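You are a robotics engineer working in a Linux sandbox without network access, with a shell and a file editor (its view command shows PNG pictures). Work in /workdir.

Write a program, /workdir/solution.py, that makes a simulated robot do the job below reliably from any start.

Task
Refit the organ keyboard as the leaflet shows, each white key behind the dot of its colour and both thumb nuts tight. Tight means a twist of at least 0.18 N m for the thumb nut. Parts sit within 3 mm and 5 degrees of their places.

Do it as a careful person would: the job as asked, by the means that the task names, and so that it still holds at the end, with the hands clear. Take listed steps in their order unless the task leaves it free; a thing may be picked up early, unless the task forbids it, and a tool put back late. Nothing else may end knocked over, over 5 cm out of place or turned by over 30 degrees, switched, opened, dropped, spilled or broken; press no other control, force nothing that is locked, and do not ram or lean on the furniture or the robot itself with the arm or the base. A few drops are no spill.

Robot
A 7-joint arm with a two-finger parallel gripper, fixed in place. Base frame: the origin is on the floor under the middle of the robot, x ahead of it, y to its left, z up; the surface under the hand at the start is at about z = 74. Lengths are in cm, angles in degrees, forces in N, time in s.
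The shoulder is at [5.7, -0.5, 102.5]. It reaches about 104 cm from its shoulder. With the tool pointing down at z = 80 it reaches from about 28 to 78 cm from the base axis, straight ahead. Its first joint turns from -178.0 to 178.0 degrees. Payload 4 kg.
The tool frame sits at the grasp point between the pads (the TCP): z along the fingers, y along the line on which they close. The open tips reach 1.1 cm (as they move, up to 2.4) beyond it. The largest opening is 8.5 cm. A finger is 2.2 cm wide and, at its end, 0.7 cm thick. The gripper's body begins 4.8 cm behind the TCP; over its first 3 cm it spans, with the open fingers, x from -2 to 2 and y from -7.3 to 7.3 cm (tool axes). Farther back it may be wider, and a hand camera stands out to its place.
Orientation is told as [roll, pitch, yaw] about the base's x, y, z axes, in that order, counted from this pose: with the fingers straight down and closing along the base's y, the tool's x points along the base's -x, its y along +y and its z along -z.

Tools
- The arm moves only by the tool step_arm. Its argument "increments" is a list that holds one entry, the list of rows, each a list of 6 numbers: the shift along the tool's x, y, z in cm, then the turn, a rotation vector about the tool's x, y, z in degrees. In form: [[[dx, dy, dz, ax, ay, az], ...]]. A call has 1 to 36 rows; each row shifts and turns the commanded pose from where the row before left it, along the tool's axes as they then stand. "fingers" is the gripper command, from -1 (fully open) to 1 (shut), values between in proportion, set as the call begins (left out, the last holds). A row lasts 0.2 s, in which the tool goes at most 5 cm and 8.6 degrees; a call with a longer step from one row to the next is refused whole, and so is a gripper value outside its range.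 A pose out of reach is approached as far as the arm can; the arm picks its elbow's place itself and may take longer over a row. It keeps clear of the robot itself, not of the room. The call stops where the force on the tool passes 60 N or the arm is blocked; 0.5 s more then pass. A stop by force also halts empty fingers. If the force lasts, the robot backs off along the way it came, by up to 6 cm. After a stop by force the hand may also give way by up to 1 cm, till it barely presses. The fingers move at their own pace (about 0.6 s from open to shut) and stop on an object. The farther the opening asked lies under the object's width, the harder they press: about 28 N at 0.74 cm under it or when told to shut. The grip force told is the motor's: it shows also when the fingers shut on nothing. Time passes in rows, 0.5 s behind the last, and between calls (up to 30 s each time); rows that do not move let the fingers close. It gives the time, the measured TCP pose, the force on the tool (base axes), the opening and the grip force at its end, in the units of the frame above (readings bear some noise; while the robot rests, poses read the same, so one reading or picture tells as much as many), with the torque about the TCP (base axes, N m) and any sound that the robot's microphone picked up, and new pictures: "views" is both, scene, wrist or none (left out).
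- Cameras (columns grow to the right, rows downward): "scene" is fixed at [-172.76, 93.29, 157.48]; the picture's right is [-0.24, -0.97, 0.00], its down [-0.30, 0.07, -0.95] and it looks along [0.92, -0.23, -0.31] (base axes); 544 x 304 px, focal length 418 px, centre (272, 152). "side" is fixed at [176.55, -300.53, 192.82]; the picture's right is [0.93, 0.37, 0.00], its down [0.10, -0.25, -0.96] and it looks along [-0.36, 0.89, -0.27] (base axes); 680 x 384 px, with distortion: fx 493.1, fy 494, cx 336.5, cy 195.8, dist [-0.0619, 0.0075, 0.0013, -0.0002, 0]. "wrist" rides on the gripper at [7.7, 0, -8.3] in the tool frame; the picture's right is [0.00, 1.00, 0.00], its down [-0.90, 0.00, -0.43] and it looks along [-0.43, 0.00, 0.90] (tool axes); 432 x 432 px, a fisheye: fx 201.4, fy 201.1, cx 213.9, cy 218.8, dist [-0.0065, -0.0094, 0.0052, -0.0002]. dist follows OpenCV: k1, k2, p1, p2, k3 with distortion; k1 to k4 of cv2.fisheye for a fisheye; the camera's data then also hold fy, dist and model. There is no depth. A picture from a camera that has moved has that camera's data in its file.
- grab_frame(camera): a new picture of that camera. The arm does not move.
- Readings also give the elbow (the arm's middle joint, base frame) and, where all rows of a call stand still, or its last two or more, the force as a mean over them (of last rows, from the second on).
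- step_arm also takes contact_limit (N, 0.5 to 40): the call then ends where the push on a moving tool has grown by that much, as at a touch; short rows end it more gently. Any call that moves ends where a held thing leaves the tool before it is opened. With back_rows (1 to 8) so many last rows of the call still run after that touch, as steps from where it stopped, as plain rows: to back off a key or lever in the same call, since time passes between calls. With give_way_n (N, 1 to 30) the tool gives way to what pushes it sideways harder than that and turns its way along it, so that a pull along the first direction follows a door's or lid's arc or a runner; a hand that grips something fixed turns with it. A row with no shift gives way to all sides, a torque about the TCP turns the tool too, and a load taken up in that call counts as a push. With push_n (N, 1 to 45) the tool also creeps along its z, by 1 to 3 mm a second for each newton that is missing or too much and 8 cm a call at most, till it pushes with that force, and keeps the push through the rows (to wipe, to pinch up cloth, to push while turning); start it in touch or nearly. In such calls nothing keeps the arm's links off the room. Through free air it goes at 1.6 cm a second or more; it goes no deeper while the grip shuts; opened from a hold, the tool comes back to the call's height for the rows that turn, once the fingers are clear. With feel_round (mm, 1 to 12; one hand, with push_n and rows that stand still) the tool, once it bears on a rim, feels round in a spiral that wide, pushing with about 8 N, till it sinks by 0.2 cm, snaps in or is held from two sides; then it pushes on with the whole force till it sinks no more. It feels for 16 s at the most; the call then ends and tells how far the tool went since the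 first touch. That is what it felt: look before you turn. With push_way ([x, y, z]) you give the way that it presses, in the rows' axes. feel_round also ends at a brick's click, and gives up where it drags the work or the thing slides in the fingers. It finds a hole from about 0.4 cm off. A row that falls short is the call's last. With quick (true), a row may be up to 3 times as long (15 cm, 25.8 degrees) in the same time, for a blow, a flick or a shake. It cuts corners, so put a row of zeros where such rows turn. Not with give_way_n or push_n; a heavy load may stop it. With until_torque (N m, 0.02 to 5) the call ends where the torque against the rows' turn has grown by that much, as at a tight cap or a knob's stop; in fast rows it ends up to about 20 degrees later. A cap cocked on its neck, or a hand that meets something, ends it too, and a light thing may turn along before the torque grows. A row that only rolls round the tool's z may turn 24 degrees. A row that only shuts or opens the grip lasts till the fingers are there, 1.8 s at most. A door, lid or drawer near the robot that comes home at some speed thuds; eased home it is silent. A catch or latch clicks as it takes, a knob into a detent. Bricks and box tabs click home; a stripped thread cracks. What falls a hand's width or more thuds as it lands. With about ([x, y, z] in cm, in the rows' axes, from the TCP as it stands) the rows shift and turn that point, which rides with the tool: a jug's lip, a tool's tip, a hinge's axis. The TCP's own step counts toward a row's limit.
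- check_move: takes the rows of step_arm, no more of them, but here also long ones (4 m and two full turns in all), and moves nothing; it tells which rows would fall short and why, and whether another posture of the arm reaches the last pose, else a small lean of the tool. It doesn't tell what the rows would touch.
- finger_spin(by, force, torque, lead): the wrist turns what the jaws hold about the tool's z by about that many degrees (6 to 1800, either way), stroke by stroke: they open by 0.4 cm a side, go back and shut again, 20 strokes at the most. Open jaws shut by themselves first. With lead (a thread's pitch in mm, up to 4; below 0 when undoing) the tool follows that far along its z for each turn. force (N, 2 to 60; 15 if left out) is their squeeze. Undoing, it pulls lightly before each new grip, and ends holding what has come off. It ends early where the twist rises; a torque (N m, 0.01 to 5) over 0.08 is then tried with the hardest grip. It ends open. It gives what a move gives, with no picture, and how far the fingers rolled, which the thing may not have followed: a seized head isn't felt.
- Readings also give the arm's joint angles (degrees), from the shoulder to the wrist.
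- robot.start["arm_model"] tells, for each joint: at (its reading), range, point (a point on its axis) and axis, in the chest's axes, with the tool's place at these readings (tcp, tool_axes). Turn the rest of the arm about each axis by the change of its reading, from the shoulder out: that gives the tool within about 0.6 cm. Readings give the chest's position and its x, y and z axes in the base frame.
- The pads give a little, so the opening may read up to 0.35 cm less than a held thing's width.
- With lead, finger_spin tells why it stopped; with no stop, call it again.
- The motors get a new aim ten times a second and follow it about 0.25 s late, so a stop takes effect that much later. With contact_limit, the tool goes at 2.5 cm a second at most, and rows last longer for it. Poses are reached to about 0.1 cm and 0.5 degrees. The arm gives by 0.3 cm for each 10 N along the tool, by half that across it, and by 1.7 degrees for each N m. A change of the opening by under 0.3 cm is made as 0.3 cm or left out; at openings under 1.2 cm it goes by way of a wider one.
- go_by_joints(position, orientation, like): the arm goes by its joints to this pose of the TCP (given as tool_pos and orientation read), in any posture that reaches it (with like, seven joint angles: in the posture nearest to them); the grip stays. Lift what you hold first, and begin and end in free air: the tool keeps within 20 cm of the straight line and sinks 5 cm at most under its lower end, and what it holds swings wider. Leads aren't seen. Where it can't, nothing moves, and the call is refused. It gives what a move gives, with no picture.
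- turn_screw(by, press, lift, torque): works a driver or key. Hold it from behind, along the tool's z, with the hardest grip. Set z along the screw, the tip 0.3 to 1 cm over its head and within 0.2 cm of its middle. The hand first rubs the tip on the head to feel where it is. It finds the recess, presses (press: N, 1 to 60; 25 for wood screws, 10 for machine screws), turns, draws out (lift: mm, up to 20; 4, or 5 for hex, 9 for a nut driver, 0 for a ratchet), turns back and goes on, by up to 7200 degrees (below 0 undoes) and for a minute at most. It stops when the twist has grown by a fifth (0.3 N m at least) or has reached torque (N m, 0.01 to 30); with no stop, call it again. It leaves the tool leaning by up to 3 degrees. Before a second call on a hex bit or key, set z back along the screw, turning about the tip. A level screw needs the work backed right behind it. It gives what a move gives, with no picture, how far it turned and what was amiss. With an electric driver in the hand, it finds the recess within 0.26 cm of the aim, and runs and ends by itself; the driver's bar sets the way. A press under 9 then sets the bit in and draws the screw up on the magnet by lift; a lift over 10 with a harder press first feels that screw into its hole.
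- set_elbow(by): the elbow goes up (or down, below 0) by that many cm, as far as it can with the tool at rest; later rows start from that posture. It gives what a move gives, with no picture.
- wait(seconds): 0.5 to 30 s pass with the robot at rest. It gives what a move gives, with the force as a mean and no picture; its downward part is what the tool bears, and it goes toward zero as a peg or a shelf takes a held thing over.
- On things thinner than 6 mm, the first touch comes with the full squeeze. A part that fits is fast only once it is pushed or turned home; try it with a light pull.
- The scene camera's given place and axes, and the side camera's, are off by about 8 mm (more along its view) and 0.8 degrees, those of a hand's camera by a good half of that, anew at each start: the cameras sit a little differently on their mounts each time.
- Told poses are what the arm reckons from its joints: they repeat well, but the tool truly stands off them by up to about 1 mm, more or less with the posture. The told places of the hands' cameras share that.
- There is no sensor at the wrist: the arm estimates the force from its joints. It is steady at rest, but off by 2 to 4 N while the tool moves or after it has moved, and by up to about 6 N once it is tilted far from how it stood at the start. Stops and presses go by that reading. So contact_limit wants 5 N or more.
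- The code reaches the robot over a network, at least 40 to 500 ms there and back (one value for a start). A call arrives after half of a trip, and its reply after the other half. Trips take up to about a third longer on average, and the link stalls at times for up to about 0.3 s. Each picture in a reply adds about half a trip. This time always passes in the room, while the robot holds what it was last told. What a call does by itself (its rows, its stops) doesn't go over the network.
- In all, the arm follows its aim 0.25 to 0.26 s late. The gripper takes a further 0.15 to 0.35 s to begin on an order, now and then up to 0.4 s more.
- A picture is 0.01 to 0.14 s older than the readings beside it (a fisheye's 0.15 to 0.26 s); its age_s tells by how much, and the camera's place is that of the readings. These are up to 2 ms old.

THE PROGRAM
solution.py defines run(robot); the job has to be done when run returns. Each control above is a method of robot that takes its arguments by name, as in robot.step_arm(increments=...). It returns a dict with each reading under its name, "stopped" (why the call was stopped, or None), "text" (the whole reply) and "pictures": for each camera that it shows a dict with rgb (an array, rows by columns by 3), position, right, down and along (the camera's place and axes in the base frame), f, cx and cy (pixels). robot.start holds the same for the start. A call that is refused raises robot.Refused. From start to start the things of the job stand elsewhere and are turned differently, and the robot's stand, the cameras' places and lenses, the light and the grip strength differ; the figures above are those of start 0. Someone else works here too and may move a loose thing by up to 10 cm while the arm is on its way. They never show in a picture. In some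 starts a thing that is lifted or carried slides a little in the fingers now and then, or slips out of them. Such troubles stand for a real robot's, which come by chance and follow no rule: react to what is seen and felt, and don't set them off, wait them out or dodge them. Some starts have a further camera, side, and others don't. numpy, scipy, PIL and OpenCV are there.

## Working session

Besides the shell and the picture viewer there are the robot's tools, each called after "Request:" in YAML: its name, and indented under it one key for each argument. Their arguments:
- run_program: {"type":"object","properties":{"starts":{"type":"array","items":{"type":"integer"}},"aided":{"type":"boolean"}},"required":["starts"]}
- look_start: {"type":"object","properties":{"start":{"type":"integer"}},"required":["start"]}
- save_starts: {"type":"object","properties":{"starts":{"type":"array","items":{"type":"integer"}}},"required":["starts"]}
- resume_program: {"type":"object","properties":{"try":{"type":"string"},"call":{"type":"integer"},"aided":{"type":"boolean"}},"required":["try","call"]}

Start 0 reads:
clock: 0.0
tool_pos: [49.76, 5.5, 108.17]
orientation: [0.0, 0.0, 0.0]
ft_force: [0.0, 0.0, 0.0]
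wrist_torque: [0.0, 0.0, 0.0]
grip_width: 8.51
grasp_force: 0.1
joint angles: [-29.3, 28.3, -60.8, 77.1, 24.5, 88.3, 150.9]
elbow: [22.6, -10.29, 139.8]
chest position: [-0.0, 0.02, 102.48]
chest axes: [[1.0, 0.0, 0.0], [0.0, 1.0, 0.0], [0.0, 0.0, 1.0]]
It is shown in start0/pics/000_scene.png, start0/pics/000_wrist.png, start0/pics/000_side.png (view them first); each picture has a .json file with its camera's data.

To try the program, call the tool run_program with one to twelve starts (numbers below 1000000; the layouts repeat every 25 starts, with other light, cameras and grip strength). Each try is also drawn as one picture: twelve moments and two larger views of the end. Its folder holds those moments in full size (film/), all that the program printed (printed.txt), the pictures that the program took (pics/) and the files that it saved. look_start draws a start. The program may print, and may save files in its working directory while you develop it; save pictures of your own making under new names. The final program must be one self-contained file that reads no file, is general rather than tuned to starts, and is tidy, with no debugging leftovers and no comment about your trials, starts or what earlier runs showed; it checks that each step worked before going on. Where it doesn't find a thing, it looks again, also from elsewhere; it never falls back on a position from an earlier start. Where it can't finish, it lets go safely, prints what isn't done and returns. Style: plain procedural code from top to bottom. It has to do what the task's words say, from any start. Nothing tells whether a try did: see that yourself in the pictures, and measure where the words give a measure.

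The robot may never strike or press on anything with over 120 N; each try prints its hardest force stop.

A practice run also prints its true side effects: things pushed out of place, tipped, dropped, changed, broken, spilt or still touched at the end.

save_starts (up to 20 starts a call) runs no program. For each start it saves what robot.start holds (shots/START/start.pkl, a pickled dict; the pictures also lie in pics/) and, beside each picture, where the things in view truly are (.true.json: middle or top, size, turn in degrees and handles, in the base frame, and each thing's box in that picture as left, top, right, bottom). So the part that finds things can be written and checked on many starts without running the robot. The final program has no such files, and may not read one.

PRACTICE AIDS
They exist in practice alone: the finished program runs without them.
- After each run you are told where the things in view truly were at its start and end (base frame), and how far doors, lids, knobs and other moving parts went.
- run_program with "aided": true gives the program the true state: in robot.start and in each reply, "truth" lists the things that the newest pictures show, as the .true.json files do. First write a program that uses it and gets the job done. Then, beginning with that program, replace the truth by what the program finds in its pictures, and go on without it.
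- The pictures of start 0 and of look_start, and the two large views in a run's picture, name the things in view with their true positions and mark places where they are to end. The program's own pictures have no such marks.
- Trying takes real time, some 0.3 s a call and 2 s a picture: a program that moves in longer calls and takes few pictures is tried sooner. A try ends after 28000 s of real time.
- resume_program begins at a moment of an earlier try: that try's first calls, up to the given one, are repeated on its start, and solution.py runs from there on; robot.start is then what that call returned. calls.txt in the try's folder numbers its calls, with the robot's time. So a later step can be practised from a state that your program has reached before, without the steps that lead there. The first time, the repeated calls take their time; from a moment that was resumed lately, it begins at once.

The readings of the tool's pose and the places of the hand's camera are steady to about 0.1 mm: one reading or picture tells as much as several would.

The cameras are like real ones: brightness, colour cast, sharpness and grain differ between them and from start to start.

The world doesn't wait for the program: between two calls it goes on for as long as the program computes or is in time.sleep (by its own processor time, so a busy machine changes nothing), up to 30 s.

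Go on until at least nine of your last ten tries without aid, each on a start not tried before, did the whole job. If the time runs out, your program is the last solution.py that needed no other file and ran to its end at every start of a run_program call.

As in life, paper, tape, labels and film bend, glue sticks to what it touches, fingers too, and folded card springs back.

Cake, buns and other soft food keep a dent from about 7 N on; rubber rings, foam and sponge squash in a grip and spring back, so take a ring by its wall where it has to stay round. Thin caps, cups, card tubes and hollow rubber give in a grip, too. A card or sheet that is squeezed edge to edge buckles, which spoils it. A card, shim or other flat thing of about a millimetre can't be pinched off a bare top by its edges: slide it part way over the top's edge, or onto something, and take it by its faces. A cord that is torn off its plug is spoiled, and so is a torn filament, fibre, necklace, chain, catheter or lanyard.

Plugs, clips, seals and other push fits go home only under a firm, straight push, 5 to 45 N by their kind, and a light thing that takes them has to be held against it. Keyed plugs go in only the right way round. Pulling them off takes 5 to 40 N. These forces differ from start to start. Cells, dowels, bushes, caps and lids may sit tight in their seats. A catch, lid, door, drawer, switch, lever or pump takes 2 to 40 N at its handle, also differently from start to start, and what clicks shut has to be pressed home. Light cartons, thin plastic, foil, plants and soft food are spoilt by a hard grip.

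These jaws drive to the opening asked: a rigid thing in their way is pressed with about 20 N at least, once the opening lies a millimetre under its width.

```bash
cd /workdir; ls -laR . | head -50; for f in start0/pics/*.json; do echo $f; cat $f; echo; done; nproc; free -g; python3 -V
```

```text
.:
total 16
drwxr-xr-x  4 agent agent 4096 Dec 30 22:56 .
drwxr-xr-x 22 root  root  4096 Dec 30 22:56 ..
drwxr-xr-x  2 agent agent 4096 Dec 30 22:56 pics
drwxr-xr-x  3 agent agent 4096 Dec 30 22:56 start0

./pics:
total 8
drwxr-xr-x 2 agent agent 4096 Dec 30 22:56 .
drwxr-xr-x 4 agent agent 4096 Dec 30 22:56 ..

./start0:
total 12
drwxr-xr-x 3 agent agent 4096 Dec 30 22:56 .
drwxr-xr-x 4 agent agent 4096 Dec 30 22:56 ..
drwxr-xr-x 2 agent agent 4096 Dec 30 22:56 pics

./start0/pics:
total 912
drwxr-xr-x 2 agent agent   4096 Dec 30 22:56 .
drwxr-xr-x 3 agent agent   4096 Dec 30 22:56 ..
-rw-r--r-- 1 agent agent    197 Jan  1  1970 000_scene.json
-rw-r--r-- 1 agent agent 273159 Jan  1  1970 000_scene.png
-rw-r--r-- 1 agent agent    277 Jan  1  1970 000_side.json
-rw-r--r-- 1 agent agent 350151 Jan  1  1970 000_side.png
-rw-r--r-- 1 agent agent    264 Jan  1  1970 000_wrist.json
-rw-r--r-- 1 agent agent 285132 Jan  1  1970 000_wrist.png
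start0/pics/000_scene.json
{"position": [-172.76, 93.29, 157.48], "right": [-0.2398, -0.9708, 0.0], "down": [-0.3031, 0.0749, -0.95], "along": [0.9223, -0.2278, -0.3122], "f": 417.6, "cx": 272.0, "cy": 152.0, "age_s": 0.119}
start0/pics/000_side.json
{"position": [176.55, -300.53, 192.82], "right": [0.9293, 0.3692, 0.0], "down": [0.1013, -0.2549, -0.9617], "along": [-0.3551, 0.8937, -0.2743], "f": 493.1, "cx": 336.5, "cy": 195.8, "fy": 494.0, "dist": [-0.0619, 0.0075, 0.0013, -0.0002, 0], "model": "radial", "age_s": 0.096}
start0/pics/000_wrist.json
{"position": [42.08, 5.58, 116.4], "right": [0.0, 1.0, 0.0005], "down": [0.903, -0.0003, 0.4298], "along": [0.4298, 0.0003, -0.903], "f": 201.4, "cx": 213.9, "cy": 218.8, "fy": 201.1, "dist": [-0.0065, -0.0094, 0.0052, -0.0002], "model": "fisheye", "age_s": 0.173}
2
               total        used        free      shared  buff/cache   available
Mem:               3           0           3           0           0           3
Swap:              0           0           0
Python 3.13.15
```

View /workdir/start0/pics/000_scene.png

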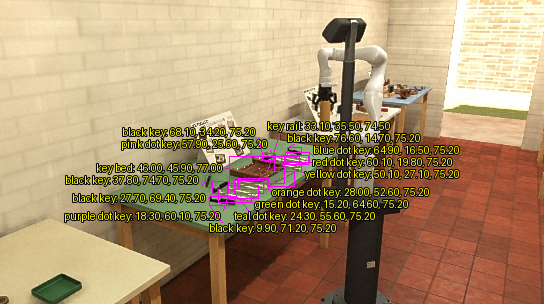

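View /workdir/start0/pics/000_wrist.png

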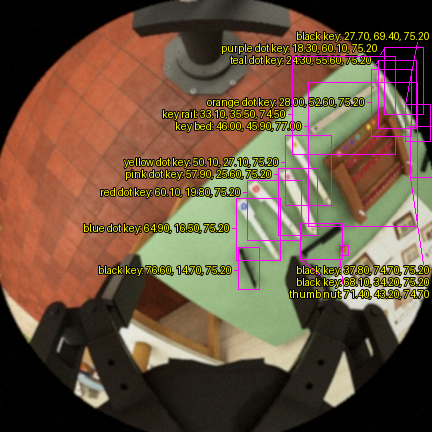

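View /workdir/start0/pics/000_side.png

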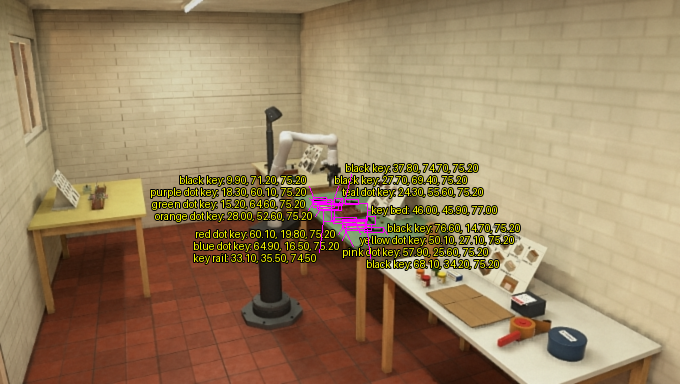

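Request:
save_starts:
  starts: [0,1,2,3,4,5,6,7,8,9,10,11,12,13,14,15,16,17,18,19]

```text
shots/0: start.pkl, pics/000_scene.true.json, pics/000_wrist.true.json, pics/000_side.true.json
shots/1: start.pkl, pics/000_scene.true.json, pics/000_wrist.true.json, pics/000_side.true.json
shots/2: start.pkl, pics/000_scene.true.json, pics/000_wrist.true.json, pics/000_side.true.json
shots/3: start.pkl, pics/000_scene.true.json, pics/000_wrist.true.json, pics/000_side.true.json
shots/4: start.pkl, pics/000_scene.true.json, pics/000_wrist.true.json, pics/000_side.true.json
shots/5: start.pkl, pics/000_scene.true.json, pics/000_wrist.true.json, pics/000_side.true.json
shots/6: start.pkl, pics/000_scene.true.json, pics/000_wrist.true.json, pics/000_side.true.json
shots/7: start.pkl, pics/000_scene.true.json, pics/000_wrist.true.json, pics/000_side.true.json
shots/8: start.pkl, pics/000_scene.true.json, pics/000_wrist.true.json, pics/000_side.true.json
shots/9: start.pkl, pics/000_scene.true.json, pics/000_wrist.true.json, pics/000_side.true.json
shots/10: start.pkl, pics/000_scene.true.json, pics/000_wrist.true.json, pics/000_side.true.json
shots/11: start.pkl, pics/000_scene.true.json, pics/000_wrist.true.json, pics/000_side.true.json
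shots/12: start.pkl, pics/000_scene.true.json, pics/000_wrist.true.json, pics/000_side.true.json
shots/13: start.pkl, pics/000_scene.true.json, pics/000_wrist.true.json, pics/000_side.true.json
shots/14: start.pkl, pics/000_scene.true.json, pics/000_wrist.true.json, pics/000_side.true.json
shots/15: start.pkl, pics/000_scene.true.json, pics/000_wrist.true.json, pics/000_side.true.json
shots/16: start.pkl, pics/000_scene.true.json, pics/000_wrist.true.json, pics/000_side.true.json
shots/17: start.pkl, pics/000_scene.true.json, pics/000_wrist.true.json, pics/000_side.true.json
shots/18: start.pkl, pics/000_scene.true.json, pics/000_wrist.true.json, pics/000_side.true.json
shots/19: start.pkl, pics/000_scene.true.json, pics/000_wrist.true.json, pics/000_side.true.json
```

Request:
look_start:
  start: 1

```text
clock: 0.0
tool_pos: [29.26, 35.48, 100.47]
orientation: [0.0, 0.0, 0.0]
ft_force: [0.0, 0.0, 0.0]
wrist_torque: [0.0, 0.0, 0.0]
grip_width: 8.51
grasp_force: 0.1
joint angles: [56.0, 18.0, -0.8, 92.6, 0.3, 69.4, 123.2]
elbow: [13.71, 10.51, 142.49]
chest position: [0.0, 0.02, 102.46]
chest axes: [[1.0, 0.0, 0.0], [0.0, 1.0, 0.0], [0.0, 0.0, 1.0]]
pictures: runs/002_start1/pics/000_scene.png, runs/002_start1/pics/000_wrist.png, runs/002_start1/pics/000_side.png
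```

```bash
cd /workdir; ls -R shots/0 runs; cat shots/0/pics/000_scene.true.json; echo; cat shots/0/pics/000_wrist.true.json; python3 -c "
import pickle
d=pickle.load(open('shots/0/start.pkl','rb'))
for k,v in d.items():
    if k=='pictures':
        for c,p in v.items(): print(c,{a:(b if a!='rgb' else b.shape) for a,b in p.items()})
    else: print(k,':',v)
"
```

```text
runs:
002_start1

runs/002_start1:
pics

runs/002_start1/pics:
000_scene.json
000_scene.png
000_side.json
000_side.png
000_wrist.json
000_wrist.png

shots/0:
pics
start.pkl

shots/0/pics:
000_scene.json
000_scene.png
000_scene.true.json
000_side.json
000_side.png
000_side.true.json
000_wrist.json
000_wrist.png
000_wrist.true.json
{"time_s": 0.0, "things": [{"name": "key bed", "centre": [46.0, 45.9, 77.0], "size": [25.2, 20.7, 6.0], "yaw": -46.0, "tilt": 0, "foot_top_z": [74.0, 80.0], "box": [229, 156, 284, 183]}, {"name": "red dot key", "centre": [60.1, 19.8, 75.2], "size": [2.2, 17.9, 2.5], "yaw": -45.0, "tilt": 0, "foot_top_z": [74.0, 76.5], "box": [281, 155, 308, 164]}, {"name": "orange dot key", "centre": [28.0, 52.6, 75.2], "size": [2.2, 17.9, 2.5], "yaw": -44.0, "tilt": 0, "foot_top_z": [74.0, 76.5], "box": [238, 178, 268, 189]}, {"name": "yellow dot key", "centre": [50.1, 27.1, 75.2], "size": [2.2, 17.9, 2.5], "yaw": -47.0, "tilt": 0, "foot_top_z": [74.0, 76.5], "box": [274, 161, 301, 171]}, {"name": "green dot key", "centre": [15.2, 64.6, 75.2], "size": [2.2, 17.9, 2.5], "yaw": -43.0, "tilt": 0, "foot_top_z": [74.0, 76.5], "box": [218, 189, 251, 202]}, {"name": "teal dot key", "centre": [24.3, 55.6, 75.2], "size": [2.2, 17.9, 2.5], "yaw": -50.0, "tilt": 0, "foot_top_z": [74.0, 76.5], "box": [234, 180, 263, 193]}, {"name": "blue dot key", "centre": [64.9, 16.5, 75.2], "size": [2.2, 17.9, 2.5],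 "yaw": -54.0, "tilt": 0, "foot_top_z": [74.0, 76.5], "box": [285, 152, 309, 162]}, {"name": "purple dot key", "centre": [18.3, 60.1, 75.2], "size": [2.2, 17.9, 2.5], "yaw": -44.0, "tilt": 0, "foot_top_z": [74.0, 76.5], "box": [227, 185, 258, 198]}, {"name": "pink dot key", "centre": [57.9, 25.6, 75.2], "size": [2.2, 17.9, 2.5], "yaw": -55.0, "tilt": 0, "foot_top_z": [74.0, 76.5], "box": [274, 156, 299, 167]}, {"name": "black key", "centre": [27.7, 69.4, 75.2], "size": [1.1, 13.2, 2.5], "yaw": 49.0, "tilt": 0, "foot_top_z": [74.0, 76.5], "box": [212, 181, 228, 193]}, {"name": "black key", "centre": [37.8, 74.7, 75.2], "size": [1.1, 13.2, 2.5], "yaw": 76.0, "tilt": 0, "foot_top_z": [74.0, 76.5], "box": [205, 175, 211, 187]}, {"name": "black key", "centre": [76.6, 14.7, 75.2], "size": [1.1, 13.2, 2.5], "yaw": -67.0, "tilt": 0, "foot_top_z": [74.0, 76.5], "box": [287, 147, 301, 155]}, {"name": "black key", "centre": [9.9, 71.2, 75.2], "size": [1.1, 13.2, 2.5], "yaw": -32.0, "tilt": 0, "foot_top_z": [74.0, 76.5], "box": [209, 196, 235, 205]}, {"name": "black key", "centre": [68.1, 34.2, 75.2], "size": [1.1, 13.2, 2.5], "yaw": -139.0, "tilt": 0, "foot_top_z": [74.0, 76.5], "box": [262, 153, 275, 160]}, {"name": "key rail", "centre": [33.1, 35.5, 74.5], "size": [24.8, 1.6, 1.0], "yaw": -50.0, "tilt": 0, "foot_top_z": [74.0, 75.0], "box": [267, 171, 294, 186]}, {"name": "thumb nut", "centre": [71.4, 43.2, 74.7], "size": [2.6, 2.6, 1.5], "yaw": -16.0, "tilt": 0, "foot_top_z": [74.0, 75.5]}]}
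{"time_s": 0.0, "things": [{"name": "key bed", "centre": [46.0, 45.9, 77.0], "size": [25.2, 20.7, 6.0], "yaw": -46.0, "tilt": 0, "foot_top_z": [74.0, 80.0], "box": [308, 82, 417, 226]}, {"name": "red dot key", "centre": [60.1, 19.8, 75.2], "size": [2.2, 17.9, 2.5], "yaw": -45.0, "tilt": 0, "foot_top_z": [74.0, 76.5], "box": [247, 180, 301, 240]}, {"name": "orange dot key", "centre": [28.0, 52.6, 75.2], "size": [2.2, 17.9, 2.5], "yaw": -44.0, "tilt": 0, "foot_top_z": [74.0, 76.5], "box": [371, 69, 411, 136]}, {"name": "yellow dot key", "centre": [50.1, 27.1, 75.2], "size": [2.2, 17.9, 2.5], "yaw": -47.0, "tilt": 0, "foot_top_z": [74.0, 76.5], "box": [285, 135, 331, 205]}, {"name": "green dot key", "centre": [15.2, 64.6, 75.2], "size": [2.2, 17.9, 2.5], "yaw": -43.0, "tilt": 0, "foot_top_z": [74.0, 76.5]}, {"name": "teal dot key", "centre": [24.3, 55.6, 75.2], "size": [2.2, 17.9, 2.5], "yaw": -50.0, "tilt": 0, "foot_top_z": [74.0, 76.5], "box": [378, 60, 416, 128]}, {"name": "blue dot key", "centre": [64.9, 16.5, 75.2], "size": [2.2, 17.9, 2.5], "yaw": -54.0, "tilt": 0, "foot_top_z": [74.0, 76.5], "box": [236, 198, 280, 260]}, {"name": "purple dot key", "centre": [18.3, 60.1, 75.2], "size": [2.2, 17.9, 2.5], "yaw": -44.0, "tilt": 0, "foot_top_z": [74.0, 76.5], "box": [384, 47, 423, 114]}, {"name": "pink dot key", "centre": [57.9, 25.6, 75.2], "size": [2.2, 17.9, 2.5], "yaw": -55.0, "tilt": 0, "foot_top_z": [74.0, 76.5], "box": [278, 168, 317, 235]}, {"name": "black key", "centre": [27.7, 69.4, 75.2], "size": [1.1, 13.2, 2.5], "yaw": 49.0, "tilt": 0, "foot_top_z": [74.0, 76.5], "box": [405, 104, 430, 141]}, {"name": "black key", "centre": [37.8, 74.7, 75.2], "size": [1.1, 13.2, 2.5], "yaw": 76.0, "tilt": 0, "foot_top_z": [74.0, 76.5], "box": [410, 126, 437, 177]}, {"name":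 "black key", "centre": [76.6, 14.7, 75.2], "size": [1.1, 13.2, 2.5], "yaw": -67.0, "tilt": 0, "foot_top_z": [74.0, 76.5], "box": [238, 247, 259, 289]}, {"name": "black key", "centre": [9.9, 71.2, 75.2], "size": [1.1, 13.2, 2.5], "yaw": -32.0, "tilt": 0, "foot_top_z": [74.0, 76.5]}, {"name": "black key", "centre": [68.1, 34.2, 75.2], "size": [1.1, 13.2, 2.5], "yaw": -139.0, "tilt": 0, "foot_top_z": [74.0, 76.5], "box": [300, 223, 342, 259]}, {"name": "key rail", "centre": [33.1, 35.5, 74.5], "size": [24.8, 1.6, 1.0], "yaw": -50.0, "tilt": 0, "foot_top_z": [74.0, 75.0], "box": [292, 56, 395, 154]}, {"name": "thumb nut", "centre": [71.4, 43.2, 74.7], "size": [2.6, 2.6, 1.5], "yaw": -16.0, "tilt": 0, "foot_top_z": [74.0, 75.5], "box": [339, 245, 348, 255]}]}stopped : None
text : clock: 0.0
tool_pos: [49.76, 5.5, 108.17]
orientation: [0.0, 0.0, 0.0]
ft_force: [0.0, 0.0, 0.0]
wrist_torque: [0.0, 0.0, 0.0]
grip_width: 8.51
grasp_force: 0.1
joint angles: [-29.3, 28.3, -60.8, 77.1, 24.5, 88.3, 150.9]
elbow: [22.6, -10.29, 139.8]
chest position: [-0.0, 0.02, 102.48]
chest axes: [[1.0, 0.0, 0.0], [0.0, 1.0, 0.0], [0.0, 0.0, 1.0]]
clock : 0.0
tool_pos : [49.76, 5.5, 108.17]
orientation : [0.0, 0.0, 0.0]
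ft_force : [0.0, 0.0, 0.0]
wrist_torque : [0.0, 0.0, 0.0]
grip_width : 8.51
grasp_force : 0.1
joint angles : [-29.3, 28.3, -60.8, 77.1, 24.5, 88.3, 150.9]
elbow : [22.6, -10.29, 139.8]
chest position : [-0.0, 0.02, 102.48]
chest axes : [[1.0, 0.0, 0.0], [0.0, 1.0, 0.0], [0.0, 0.0, 1.0]]
scene {'position': array([-172.76,   93.29,  157.48]), 'right': array([-0.2398, -0.9708,  0.    ]), 'down': array([-0.3031,  0.0749, -0.95  ]), 'along': array([ 0.9223, -0.2278, -0.3122]), 'f': 417.6, 'cx': 272.0, 'cy': 152.0, 'age_s': 0.119, 'rgb': (304, 544, 3)}
wrist {'position': array([ 42.08,   5.58, 116.4 ]), 'right': array([0.e+00, 1.e+00, 5.e-04]), 'down': array([ 9.030e-01, -3.000e-04,  4.298e-01]), 'along': array([ 4.298e-01,  3.000e-04, -9.030e-01]), 'f': 201.4, 'cx': 213.9, 'cy': 218.8, 'fy': 201.1, 'dist': array([-0.0065, -0.0094,  0.0052, -0.0002]), 'model': 'fisheye', 'age_s': 0.173, 'rgb': (432, 432, 3)}
side {'position': array([ 176.55, -300.53,  192.82]), 'right': array([0.9293, 0.3692, 0.    ]), 'down': array([ 0.1013, -0.2549, -0.9617]), 'along': array([-0.3551,  0.8937, -0.2743]), 'f': 493.1, 'cx': 336.5, 'cy': 195.8, 'fy': 494.0, 'dist': array([-0.0619,  0.0075,  0.0013, -0.0002,  0.    ]), 'model': 'radial', 'age_s': 0.096, 'rgb': (384, 680, 3)}
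arm_model : {'at': [-29.31, 28.33, -60.79, 77.14, 24.53, 88.28, 150.93], 'range': [[-175.0, 175.0], [-126.0, 126.0], [-175.0, 175.0], [2.0, 145.0], [-175.0, 175.0], [-117.0, 117.0], [-175.0, 175.0]], 'point': [[6.0, 0.0, -12.84], [5.74, -0.47, 0.0], [14.13, -5.91, 18.52], [22.56, -10.29, 37.3], [40.5, 0.34, 36.94], [49.75, 5.5, 36.62], [49.75, 5.5, 19.88]], 'axis': [[0.0, 0.0, 1.0], [0.4895, 0.872, 0.0], [-0.4138, 0.2323, -0.8802], [-0.4311, 0.8016, 0.4142], [-0.8738, -0.4854, 0.0299], [-0.4856, 0.8742, -0.0008], [-0.0005, 0.0006, 1.0]], 'slides': [False, False, False, False, False, False, False], 'tcp': [49.76, 5.49, 5.67], 'tool_axes': [[-1.0, 0.0002, -0.0005], [0.0002, 1.0, -0.0006], [0.0005, -0.0006, -1.0]]}
```

View /workdir/runs/002_start1/pics/000_wrist.png

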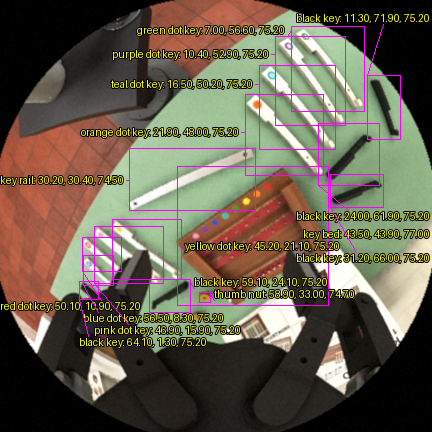

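```bash
cd /workdir; cat > dump.py <<'E'
import json,glob,pickle,sys,numpy as np
for s in range(20):
    d=pickle.load(open(f'shots/{s}/start.pkl','rb'))
    T={}
    for f in glob.glob(f'shots/{s}/pics/*.true.json'):
        for t in json.load(open(f))['things']:
            T[(t['name'],tuple(t['centre']))]=t
    bed=[t for t in T.values() if t['name']=='key bed'][0]
    print('start',s,'tool',d['tool_pos'],d['orientation'],list(d['pictures']),'bed',bed['centre'],bed['yaw'],bed['size'], 'chest',d['chest position'])
    a=np.radians(bed['yaw']);R=np.array([[np.cos(a),np.sin(a)],[-np.sin(a),np.cos(a)]])
    if s<int(sys.argv[1]):
      for t in T.values():
        p=R@(np.array(t['centre'][:2])-bed['centre'][:2])
        print('    ',t['name'],p.round(1),t['centre'][2],(t['yaw']-bed['yaw']+180)%360-180,t['size'],{k:v for k,v in t.items() if k not in('name','centre','size','yaw','box','foot_top_z','tilt')})
E
python3 dump.py 5
python3 -c "
from PIL import Image
im=Image.open('shots/1/pics/000_wrist.png').resize((1296,1296),Image.LANCZOS);im.save('/tmp/a.png')
im=Image.open('shots/0/pics/000_scene.png').crop((180,90,340,220)).resize((1280,1040),Image.LANCZOS);im.save('/tmp/b.png')
"
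```

```text
start 0 tool [49.76, 5.5, 108.17] [0.0, 0.0, 0.0] ['scene', 'wrist', 'side'] bed [46.0, 45.9, 77.0] -46.0 [25.2, 20.7, 6.0] chest [-0.0, 0.02, 102.48]
     key bed [0. 0.] 77.0 0.0 [25.2, 20.7, 6.0] {}
     red dot key [28.6 -8. ] 75.2 1.0 [2.2, 17.9, 2.5] {}
     orange dot key [-17.3  -8.3] 75.2 2.0 [2.2, 17.9, 2.5] {}
     yellow dot key [ 16.4 -10.1] 75.2 -1.0 [2.2, 17.9, 2.5] {}
     green dot key [-34.8  -9.2] 75.2 3.0 [2.2, 17.9, 2.5] {}
     teal dot key [-22.1  -8.9] 75.2 -4.0 [2.2, 17.9, 2.5] {}
     blue dot key [34.3 -6.8] 75.2 -8.0 [2.2, 17.9, 2.5] {}
     purple dot key [-29.5 -10.1] 75.2 2.0 [2.2, 17.9, 2.5] {}
     pink dot key [22.9 -5.5] 75.2 -9.0 [2.2, 17.9, 2.5] {}
     black key [-29.6   3.2] 75.2 95.0 [1.1, 13.2, 2.5] {}
     black key [-26.4  14.1] 75.2 122.0 [1.1, 13.2, 2.5] {}
     black key [43.7  0.3] 75.2 -21.0 [1.1, 13.2, 2.5] {}
     black key [-43.3  -8.4] 75.2 14.0 [1.1, 13.2, 2.5] {}
     black key [23.8  7.8] 75.2 -93.0 [1.1, 13.2, 2.5] {}
     key rail [ -1.5 -16.5] 74.5 -4.0 [24.8, 1.6, 1.0] {}
     thumb nut [19.6 16.4] 74.7 30.0 [2.6, 2.6, 1.5] {}
start 1 tool [29.26, 35.48, 100.47] [0.0, 0.0, 0.0] ['scene', 'wrist', 'side'] bed [43.5, 43.9, 77.0] -52.0 [25.2, 20.7, 6.0] chest [0.0, 0.02, 102.46]
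     key bed [0. 0.] 77.0 0.0 [25.2, 20.7, 6.0] {}
     red dot key [ 30.1 -15.1] 75.2 6.0 [2.2, 17.9, 2.5] {}
     orange dot key [-16.5 -14.5] 75.2 11.0 [2.2, 17.9, 2.5] {}
     yellow dot key [ 19.  -12.7] 75.2 10.0 [2.2, 17.9, 2.5] {}
     green dot key [-32.5 -20.9] 75.2 5.0 [2.2, 17.9, 2.5] {}
     teal dot key [-21.6 -17.4] 75.2 8.0 [2.2, 17.9, 2.5] {}
     blue dot key [ 36.1 -11.7] 75.2 -1.0 [2.2, 17.9, 2.5] {}
     purple dot key [-27.5 -20.5] 75.2 2.0 [2.2, 17.9, 2.5] {}
     pink dot key [ 24.2 -14.6] 75.2 9.0 [2.2, 17.9, 2.5] {}
     black key [-26.2  -4.3] 75.2 99.0 [1.1, 13.2, 2.5] {}
     black key [-25.    3.9] 75.2 74.0 [1.1, 13.2, 2.5] {}
     black key [ 46.3 -10. ] 75.2 0.0 [1.1, 13.2, 2.5] {}
     black key [-41.9  -8.1] 75.2 -3.0 [1.1, 13.2, 2.5] {}
     black key [25.2  0.1] 75.2 -87.0 [1.1, 13.2, 2.5] {}
     key rail [  2.4 -18.8] 74.5 -14.0 [24.8, 1.6, 1.0] {}
     thumb nut [18.1  5.4] 74.7 34.0 [2.6, 2.6, 1.5] {}
start 2 tool [37.55, 32.72, 106.84] [0.1, 0.0, 0.0] ['scene', 'wrist', 'side'] bed [53.7, 10.7, 77.0] -99.0 [25.2, 20.7, 6.0] chest [0.01, -0.0, 102.49]
     key bed [0. 0.] 77.0 0.0 [25.2, 20.7, 6.0] {}
     red dot key [31.  -4.5] 75.2 4.0 [2.2, 17.9, 2.5] {}
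     orange dot key [-15.4 -11.2] 75.2 9.0 [2.2, 17.9, 2.5] {}
     yellow dot key [18.5 -5.5] 75.2 12.0 [2.2, 17.9, 2.5] {}
     green dot key [-31.3 -11.4] 75.2 8.0 [2.2, 17.9, 2.5] {}
     teal dot key [-20.7 -11.9] 75.2 15.0 [2.2, 17.9, 2.5] {}
     blue dot key [34.3 11.6] 75.2 1.0 [2.2, 17.9, 2.5] {}
     purple dot key [-26.5 -16. ] 75.2 9.0 [2.2, 17.9, 2.5] {}
     pink dot key [24.1 -3.4] 75.2 16.0 [2.2, 17.9, 2.5] {}
     black key [-25.6   1.3] 75.2 103.0 [1.1, 13.2, 2.5] {}
     black key [-25.9   7.5] 75.2 85.0 [1.1, 13.2, 2.5] {}
     black key [42.3 -6.8] 75.2 24.0 [1.1, 13.2, 2.5] {}
     black key [-36.7 -19.6] 75.2 -18.0 [1.1, 13.2, 2.5] {}
     black key [23.3  9.3] 75.2 -72.0 [1.1, 13.2, 2.5] {}
     key rail [  3.  -16.9] 74.5 7.0 [24.8, 1.6, 1.0] {}
     thumb nut [18.7 16.3] 74.7 85.0 [2.6, 2.6, 1.5] {}
start 3 tool [5.69, 45.78, 99.81] [0.0, 0.0, 0.0] ['scene', 'wrist', 'side'] bed [37.4, 43.5, 77.0] -47.0 [25.2, 20.7, 6.0] chest [0.01, 0.01, 102.49]
     key bed [0. 0.] 77.0 0.0 [25.2, 20.7, 6.0] {}
     red dot key [27.9 -8.6] 75.2 -2.0 [2.2, 17.9, 2.5] {}
     orange dot key [-16.6 -10.1] 75.2 -5.0 [2.2, 17.9, 2.5] {}
     yellow dot key [ 16.8 -10. ] 75.2 1.0 [2.2, 17.9, 2.5] {}
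     green dot key [-34.  -9.] 75.2 -4.0 [2.2, 17.9, 2.5] {}
     teal dot key [-22.6 -14.5] 75.2 2.0 [2.2, 17.9, 2.5] {}
     blue dot key [ 33.4 -14. ] 75.2 7.0 [2.2, 17.9, 2.5] {}
     purple dot key [-27.8  -9.9] 75.2 0.0 [2.2, 17.9, 2.5] {}
     pink dot key [ 22.3 -10.5] 75.2 -4.0 [2.2, 17.9, 2.5] {}
     black key [-27.5   3.2] 75.2 85.0 [1.1, 13.2, 2.5] {}
     black key [-26.5   8.1] 75.2 96.0 [1.1, 13.2, 2.5] {}
     black key [41.3 -2.7] 75.2 -17.0 [1.1, 13.2, 2.5] {}
     black key [-43.4  -0.1] 75.2 5.0 [1.1, 13.2, 2.5] {}
     black key [24.9  8.4] 75.2 -88.0 [1.1, 13.2, 2.5] {}
     key rail [ -1.7 -22.3] 74.5 179.0 [24.8, 1.6, 1.0] {}
     thumb nut [17.8 15. ] 74.7 -134.0 [2.6, 2.6, 1.5] {}
start 4 tool [22.01, 40.35, 99.3] [0.0, -0.1, 0.0] ['scene', 'wrist', 'side'] bed [40.6, 39.5, 77.0] -49.0 [25.2, 20.7, 6.0] chest [0.0, -0.01, 102.49]
     key bed [0. 0.] 77.0 0.0 [25.2, 20.7, 6.0] {}
     red dot key [ 26.4 -12.9] 75.2 6.0 [2.2, 17.9, 2.5] {}
     orange dot key [-15.7 -12.4] 75.2 8.0 [2.2, 17.9, 2.5] {}
     yellow dot key [ 17.2 -11.8] 75.2 2.0 [2.2, 17.9, 2.5] {}
     green dot key [-34.7 -12.4] 75.2 3.0 [2.2, 17.9, 2.5] {}
     teal dot key [-21.5 -12.1] 75.2 6.0 [2.2, 17.9, 2.5] {}
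     blue dot key [32.9 -8.9] 75.2 1.0 [2.2, 17.9, 2.5] {}
     purple dot key [-28.6 -14.5] 75.2 4.0 [2.2, 17.9, 2.5] {}
     pink dot key [21.8 -6. ] 75.2 4.0 [2.2, 17.9, 2.5] {}
     black key [-23.7   2.9] 75.2 87.0 [1.1, 13.2, 2.5] {}
     black key [-27.6   9.2] 75.2 92.0 [1.1, 13.2, 2.5] {}
     black key [ 42.2 -12.1] 75.2 3.0 [1.1, 13.2, 2.5] {}
     black key [-44.2  -7.3] 75.2 -6.0 [1.1, 13.2, 2.5] {}
     black key [23.4  6. ] 75.2 -84.0 [1.1, 13.2, 2.5] {}
     key rail [ -0. -18.] 74.5 -17.0 [24.8, 1.6, 1.0] {}
     thumb nut [20.3 11.1] 74.7 -7.0 [2.6, 2.6, 1.5] {}
start 5 tool [49.7, -2.93, 105.56] [0.0, -0.1, -0.1] ['scene', 'wrist', 'side'] bed [46.4, 33.2, 77.0] -144.0 [25.2, 20.7, 6.0] chest [0.0, 0.01, 102.48]
start 6 tool [52.55, 6.43, 103.24] [-0.1, 0.1, 0.0] ['scene', 'wrist', 'side'] bed [45.4, 37.5, 77.0] -45.0 [25.2, 20.7, 6.0] chest [0.01, 0.01, 102.47]
start 7 tool [11.8, 45.62, 103.59] [0.0, 0.0, 0.0] ['scene', 'wrist', 'side'] bed [37.4, 34.9, 77.0] -46.0 [25.2, 20.7, 6.0] chest [-0.01, 0.01, 102.47]
start 8 tool [12.62, 41.11, 101.67] [0.0, 0.0, 0.1] ['scene', 'wrist', 'side'] bed [35.7, 43.1, 77.0] -43.0 [25.2, 20.7, 6.0] chest [0.01, 0.0, 102.47]
start 9 tool [42.51, 28.79, 108.18] [0.1, 0.1, 0.0] ['scene', 'wrist', 'side'] bed [51.3, -4.7, 77.0] -86.0 [25.2, 20.7, 6.0] chest [-0.01, 0.0, 102.48]
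start 10 tool [28.99, 35.7, 108.61] [0.0, 0.0, 0.0] ['scene', 'wrist', 'side'] bed [44.1, 42.9, 77.0] -40.0 [25.2, 20.7, 6.0] chest [-0.0, -0.0, 102.48]
start 11 tool [43.32, 28.55, 98.64] [0.0, 0.0, 0.1] ['scene', 'wrist', 'side'] bed [58.8, -0.9, 77.0] -84.0 [25.2, 20.7, 6.0] chest [0.01, -0.01, 102.47]
start 12 tool [25.58, 38.19, 100.02] [0.0, 0.0, 0.0] ['scene', 'wrist', 'side'] bed [49.1, 37.9, 77.0] 36.0 [25.2, 20.7, 6.0] chest [0.0, -0.01, 102.49]
start 13 tool [17.61, 33.18, 109.25] [-0.1, 0.1, 0.0] ['scene', 'wrist', 'side'] bed [43.5, 36.5, 77.0] -33.0 [25.2, 20.7, 6.0] chest [0.01, -0.0, 102.47]
start 14 tool [46.11, 28.78, 104.27] [0.1, -0.1, 0.0] ['scene', 'wrist', 'side'] bed [40.7, 40.3, 77.0] -45.0 [25.2, 20.7, 6.0] chest [-0.01, -0.01, 102.47]
start 15 tool [35.37, -29.83, 101.32] [0.1, -0.1, 0.0] ['scene', 'wrist', 'side'] bed [46.8, -5.0, 77.0] -87.0 [25.2, 20.7, 6.0] chest [0.01, 0.0, 102.49]
start 16 tool [41.95, -30.98, 102.29] [0.0, 0.0, 0.0] ['scene', 'wrist', 'side'] bed [53.5, -0.9, 77.0] -3.0 [25.2, 20.7, 6.0] chest [0.01, 0.03, 102.49]
start 17 tool [40.11, -22.47, 109.44] [0.0, 0.0, 0.0] ['scene', 'wrist', 'side'] bed [50.9, 9.0, 77.0] -91.0 [25.2, 20.7, 6.0] chest [-0.01, 0.01, 102.48]
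start 18 tool [18.59, 42.04, 102.15] [0.0, 0.0, 0.0] ['scene', 'wrist', 'side'] bed [47.5, 38.8, 77.0] -43.0 [25.2, 20.7, 6.0] chest [-0.0, -0.01, 102.48]
start 19 tool [29.27, 35.43, 102.48] [0.0, 0.0, 0.0] ['scene', 'wrist', 'side'] bed [43.7, 46.7, 77.0] 52.0 [25.2, 20.7, 6.0] chest [-0.03, -0.02, 102.5]
```

View /tmp/a.png

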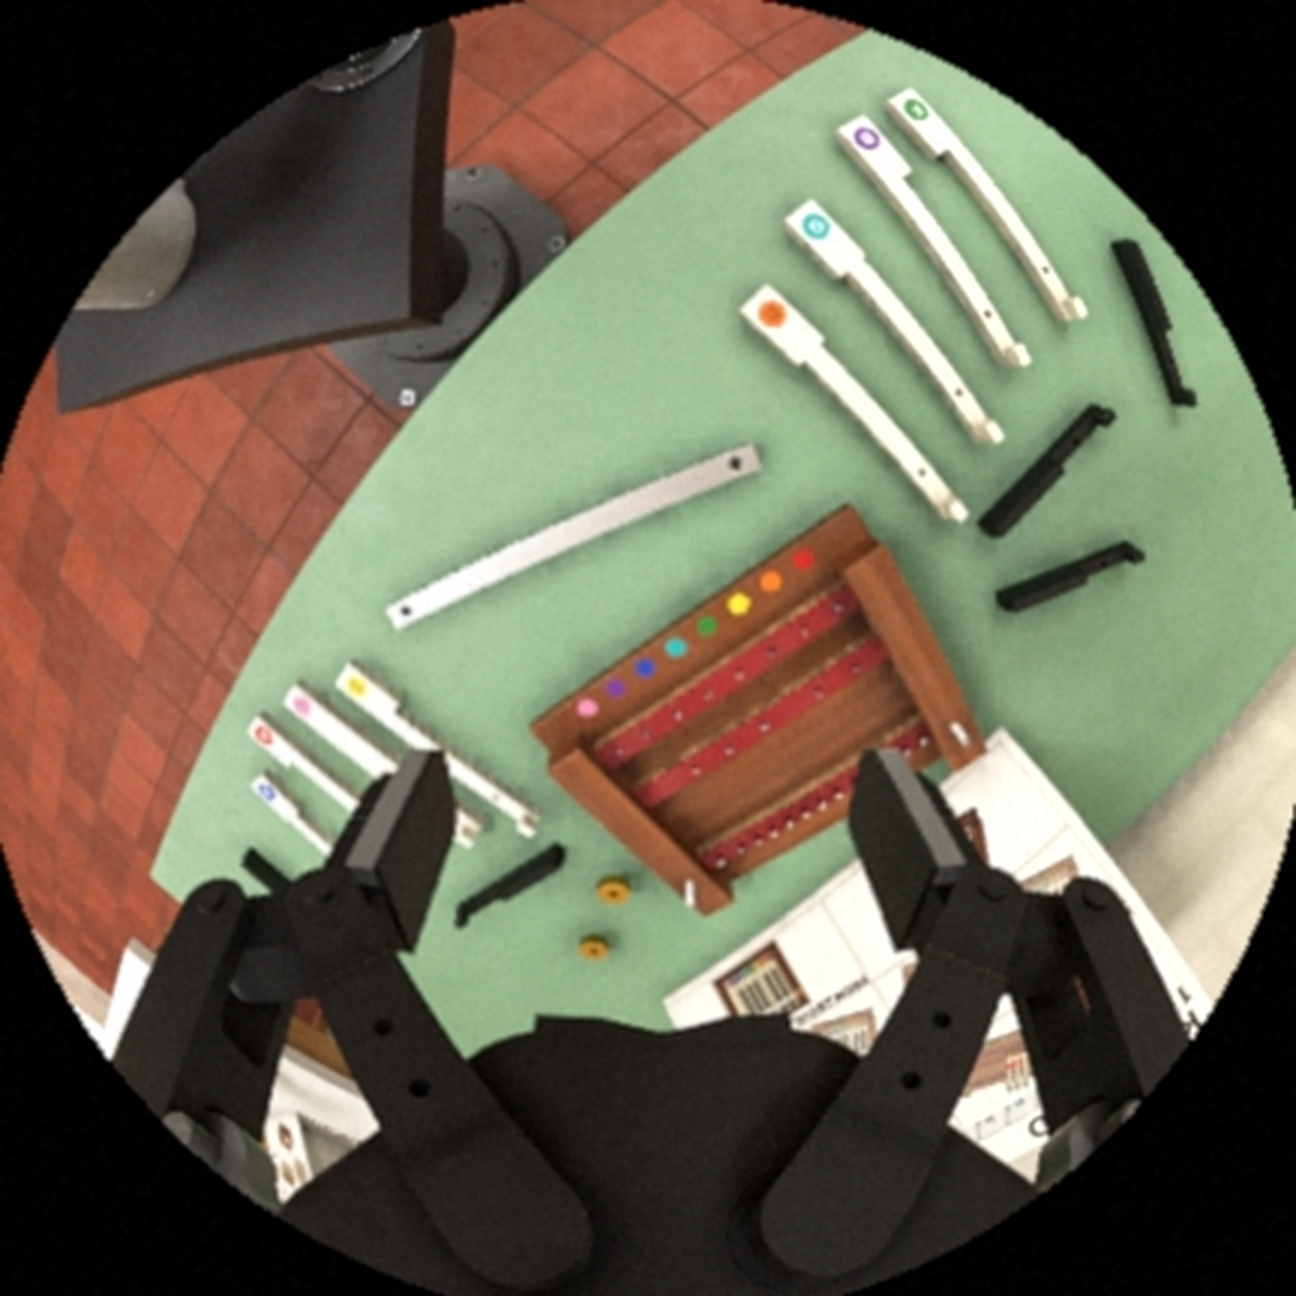

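View /tmp/b.png

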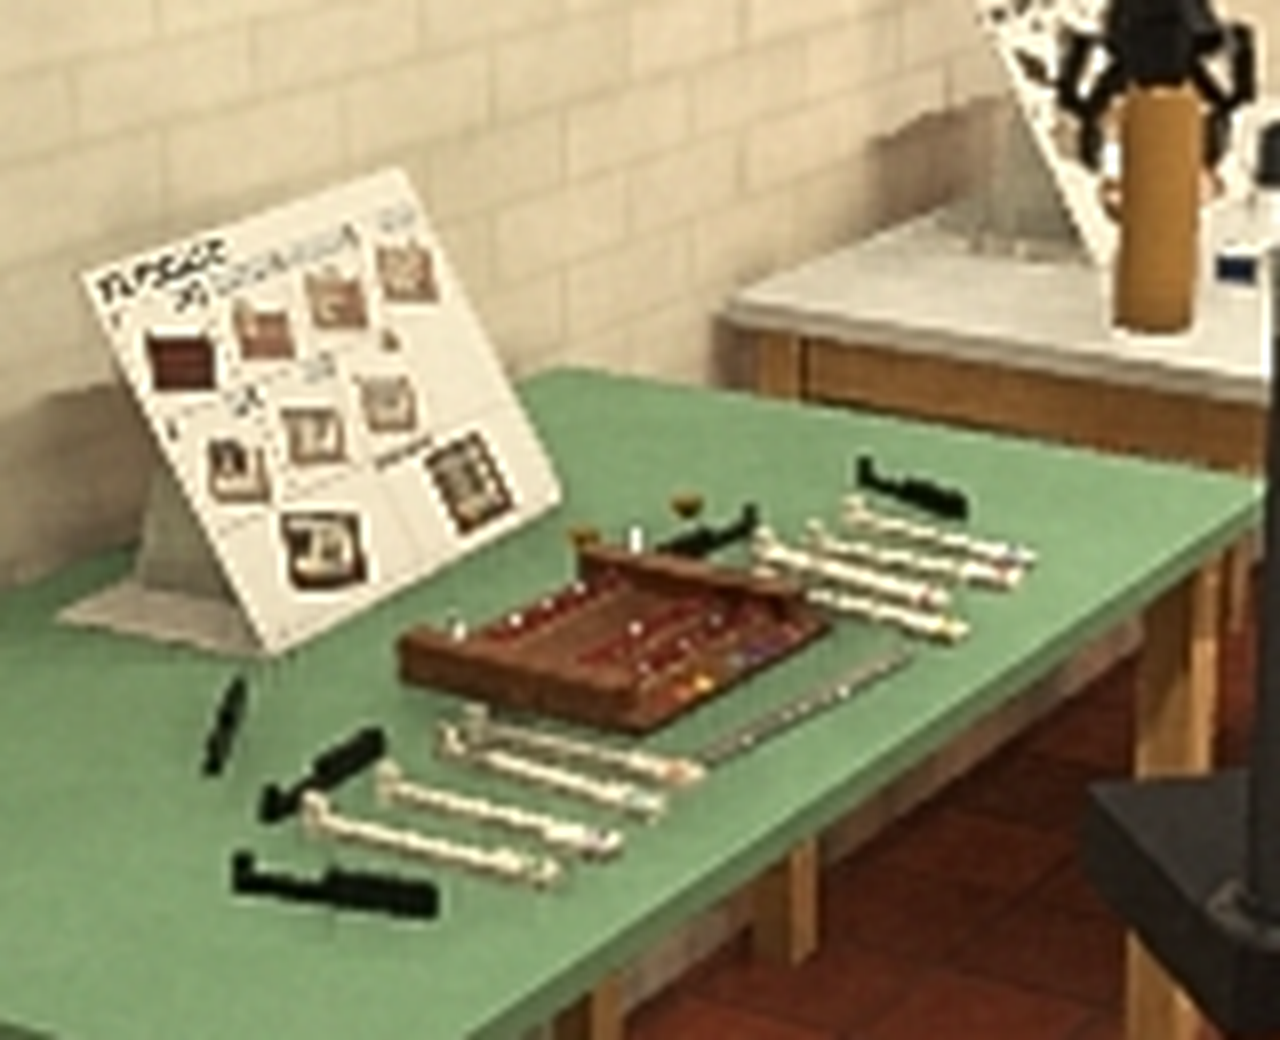

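Request:
save_starts:
  starts: [20,21,22,23,24,25,26,50]

```text
shots/20: start.pkl, pics/000_scene.true.json, pics/000_wrist.true.json, pics/000_side.true.json
shots/21: start.pkl, pics/000_scene.true.json, pics/000_wrist.true.json, pics/000_side.true.json
shots/22: start.pkl, pics/000_scene.true.json, pics/000_wrist.true.json, pics/000_side.true.json
shots/23: start.pkl, pics/000_scene.true.json, pics/000_wrist.true.json, pics/000_side.true.json
shots/24: start.pkl, pics/000_scene.true.json, pics/000_wrist.true.json, pics/000_side.true.json
shots/25: start.pkl, pics/000_scene.true.json, pics/000_wrist.true.json, pics/000_side.true.json
shots/26: start.pkl, pics/000_scene.true.json, pics/000_wrist.true.json, pics/000_side.true.json
shots/50: start.pkl, pics/000_scene.true.json, pics/000_wrist.true.json, pics/000_side.true.json
```

```bash
cd /workdir; python3 -c "
from PIL import Image
W=Image.new('RGB',(432*4,432*3))
for s in range(12):
    W.paste(Image.open(f'shots/{s}/pics/000_wrist.png'),(432*(s%4),432*(s//4)))
W.save('/tmp/a.png')
W=Image.new('RGB',(432*4,432*4))
for s in range(12,27):
    W.paste(Image.open(f'shots/{s}/pics/000_wrist.png'),(432*((s-12)%4),432*((s-12)//4)))
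W.save('/tmp/b.png')
"
```

```text
(no output)
```

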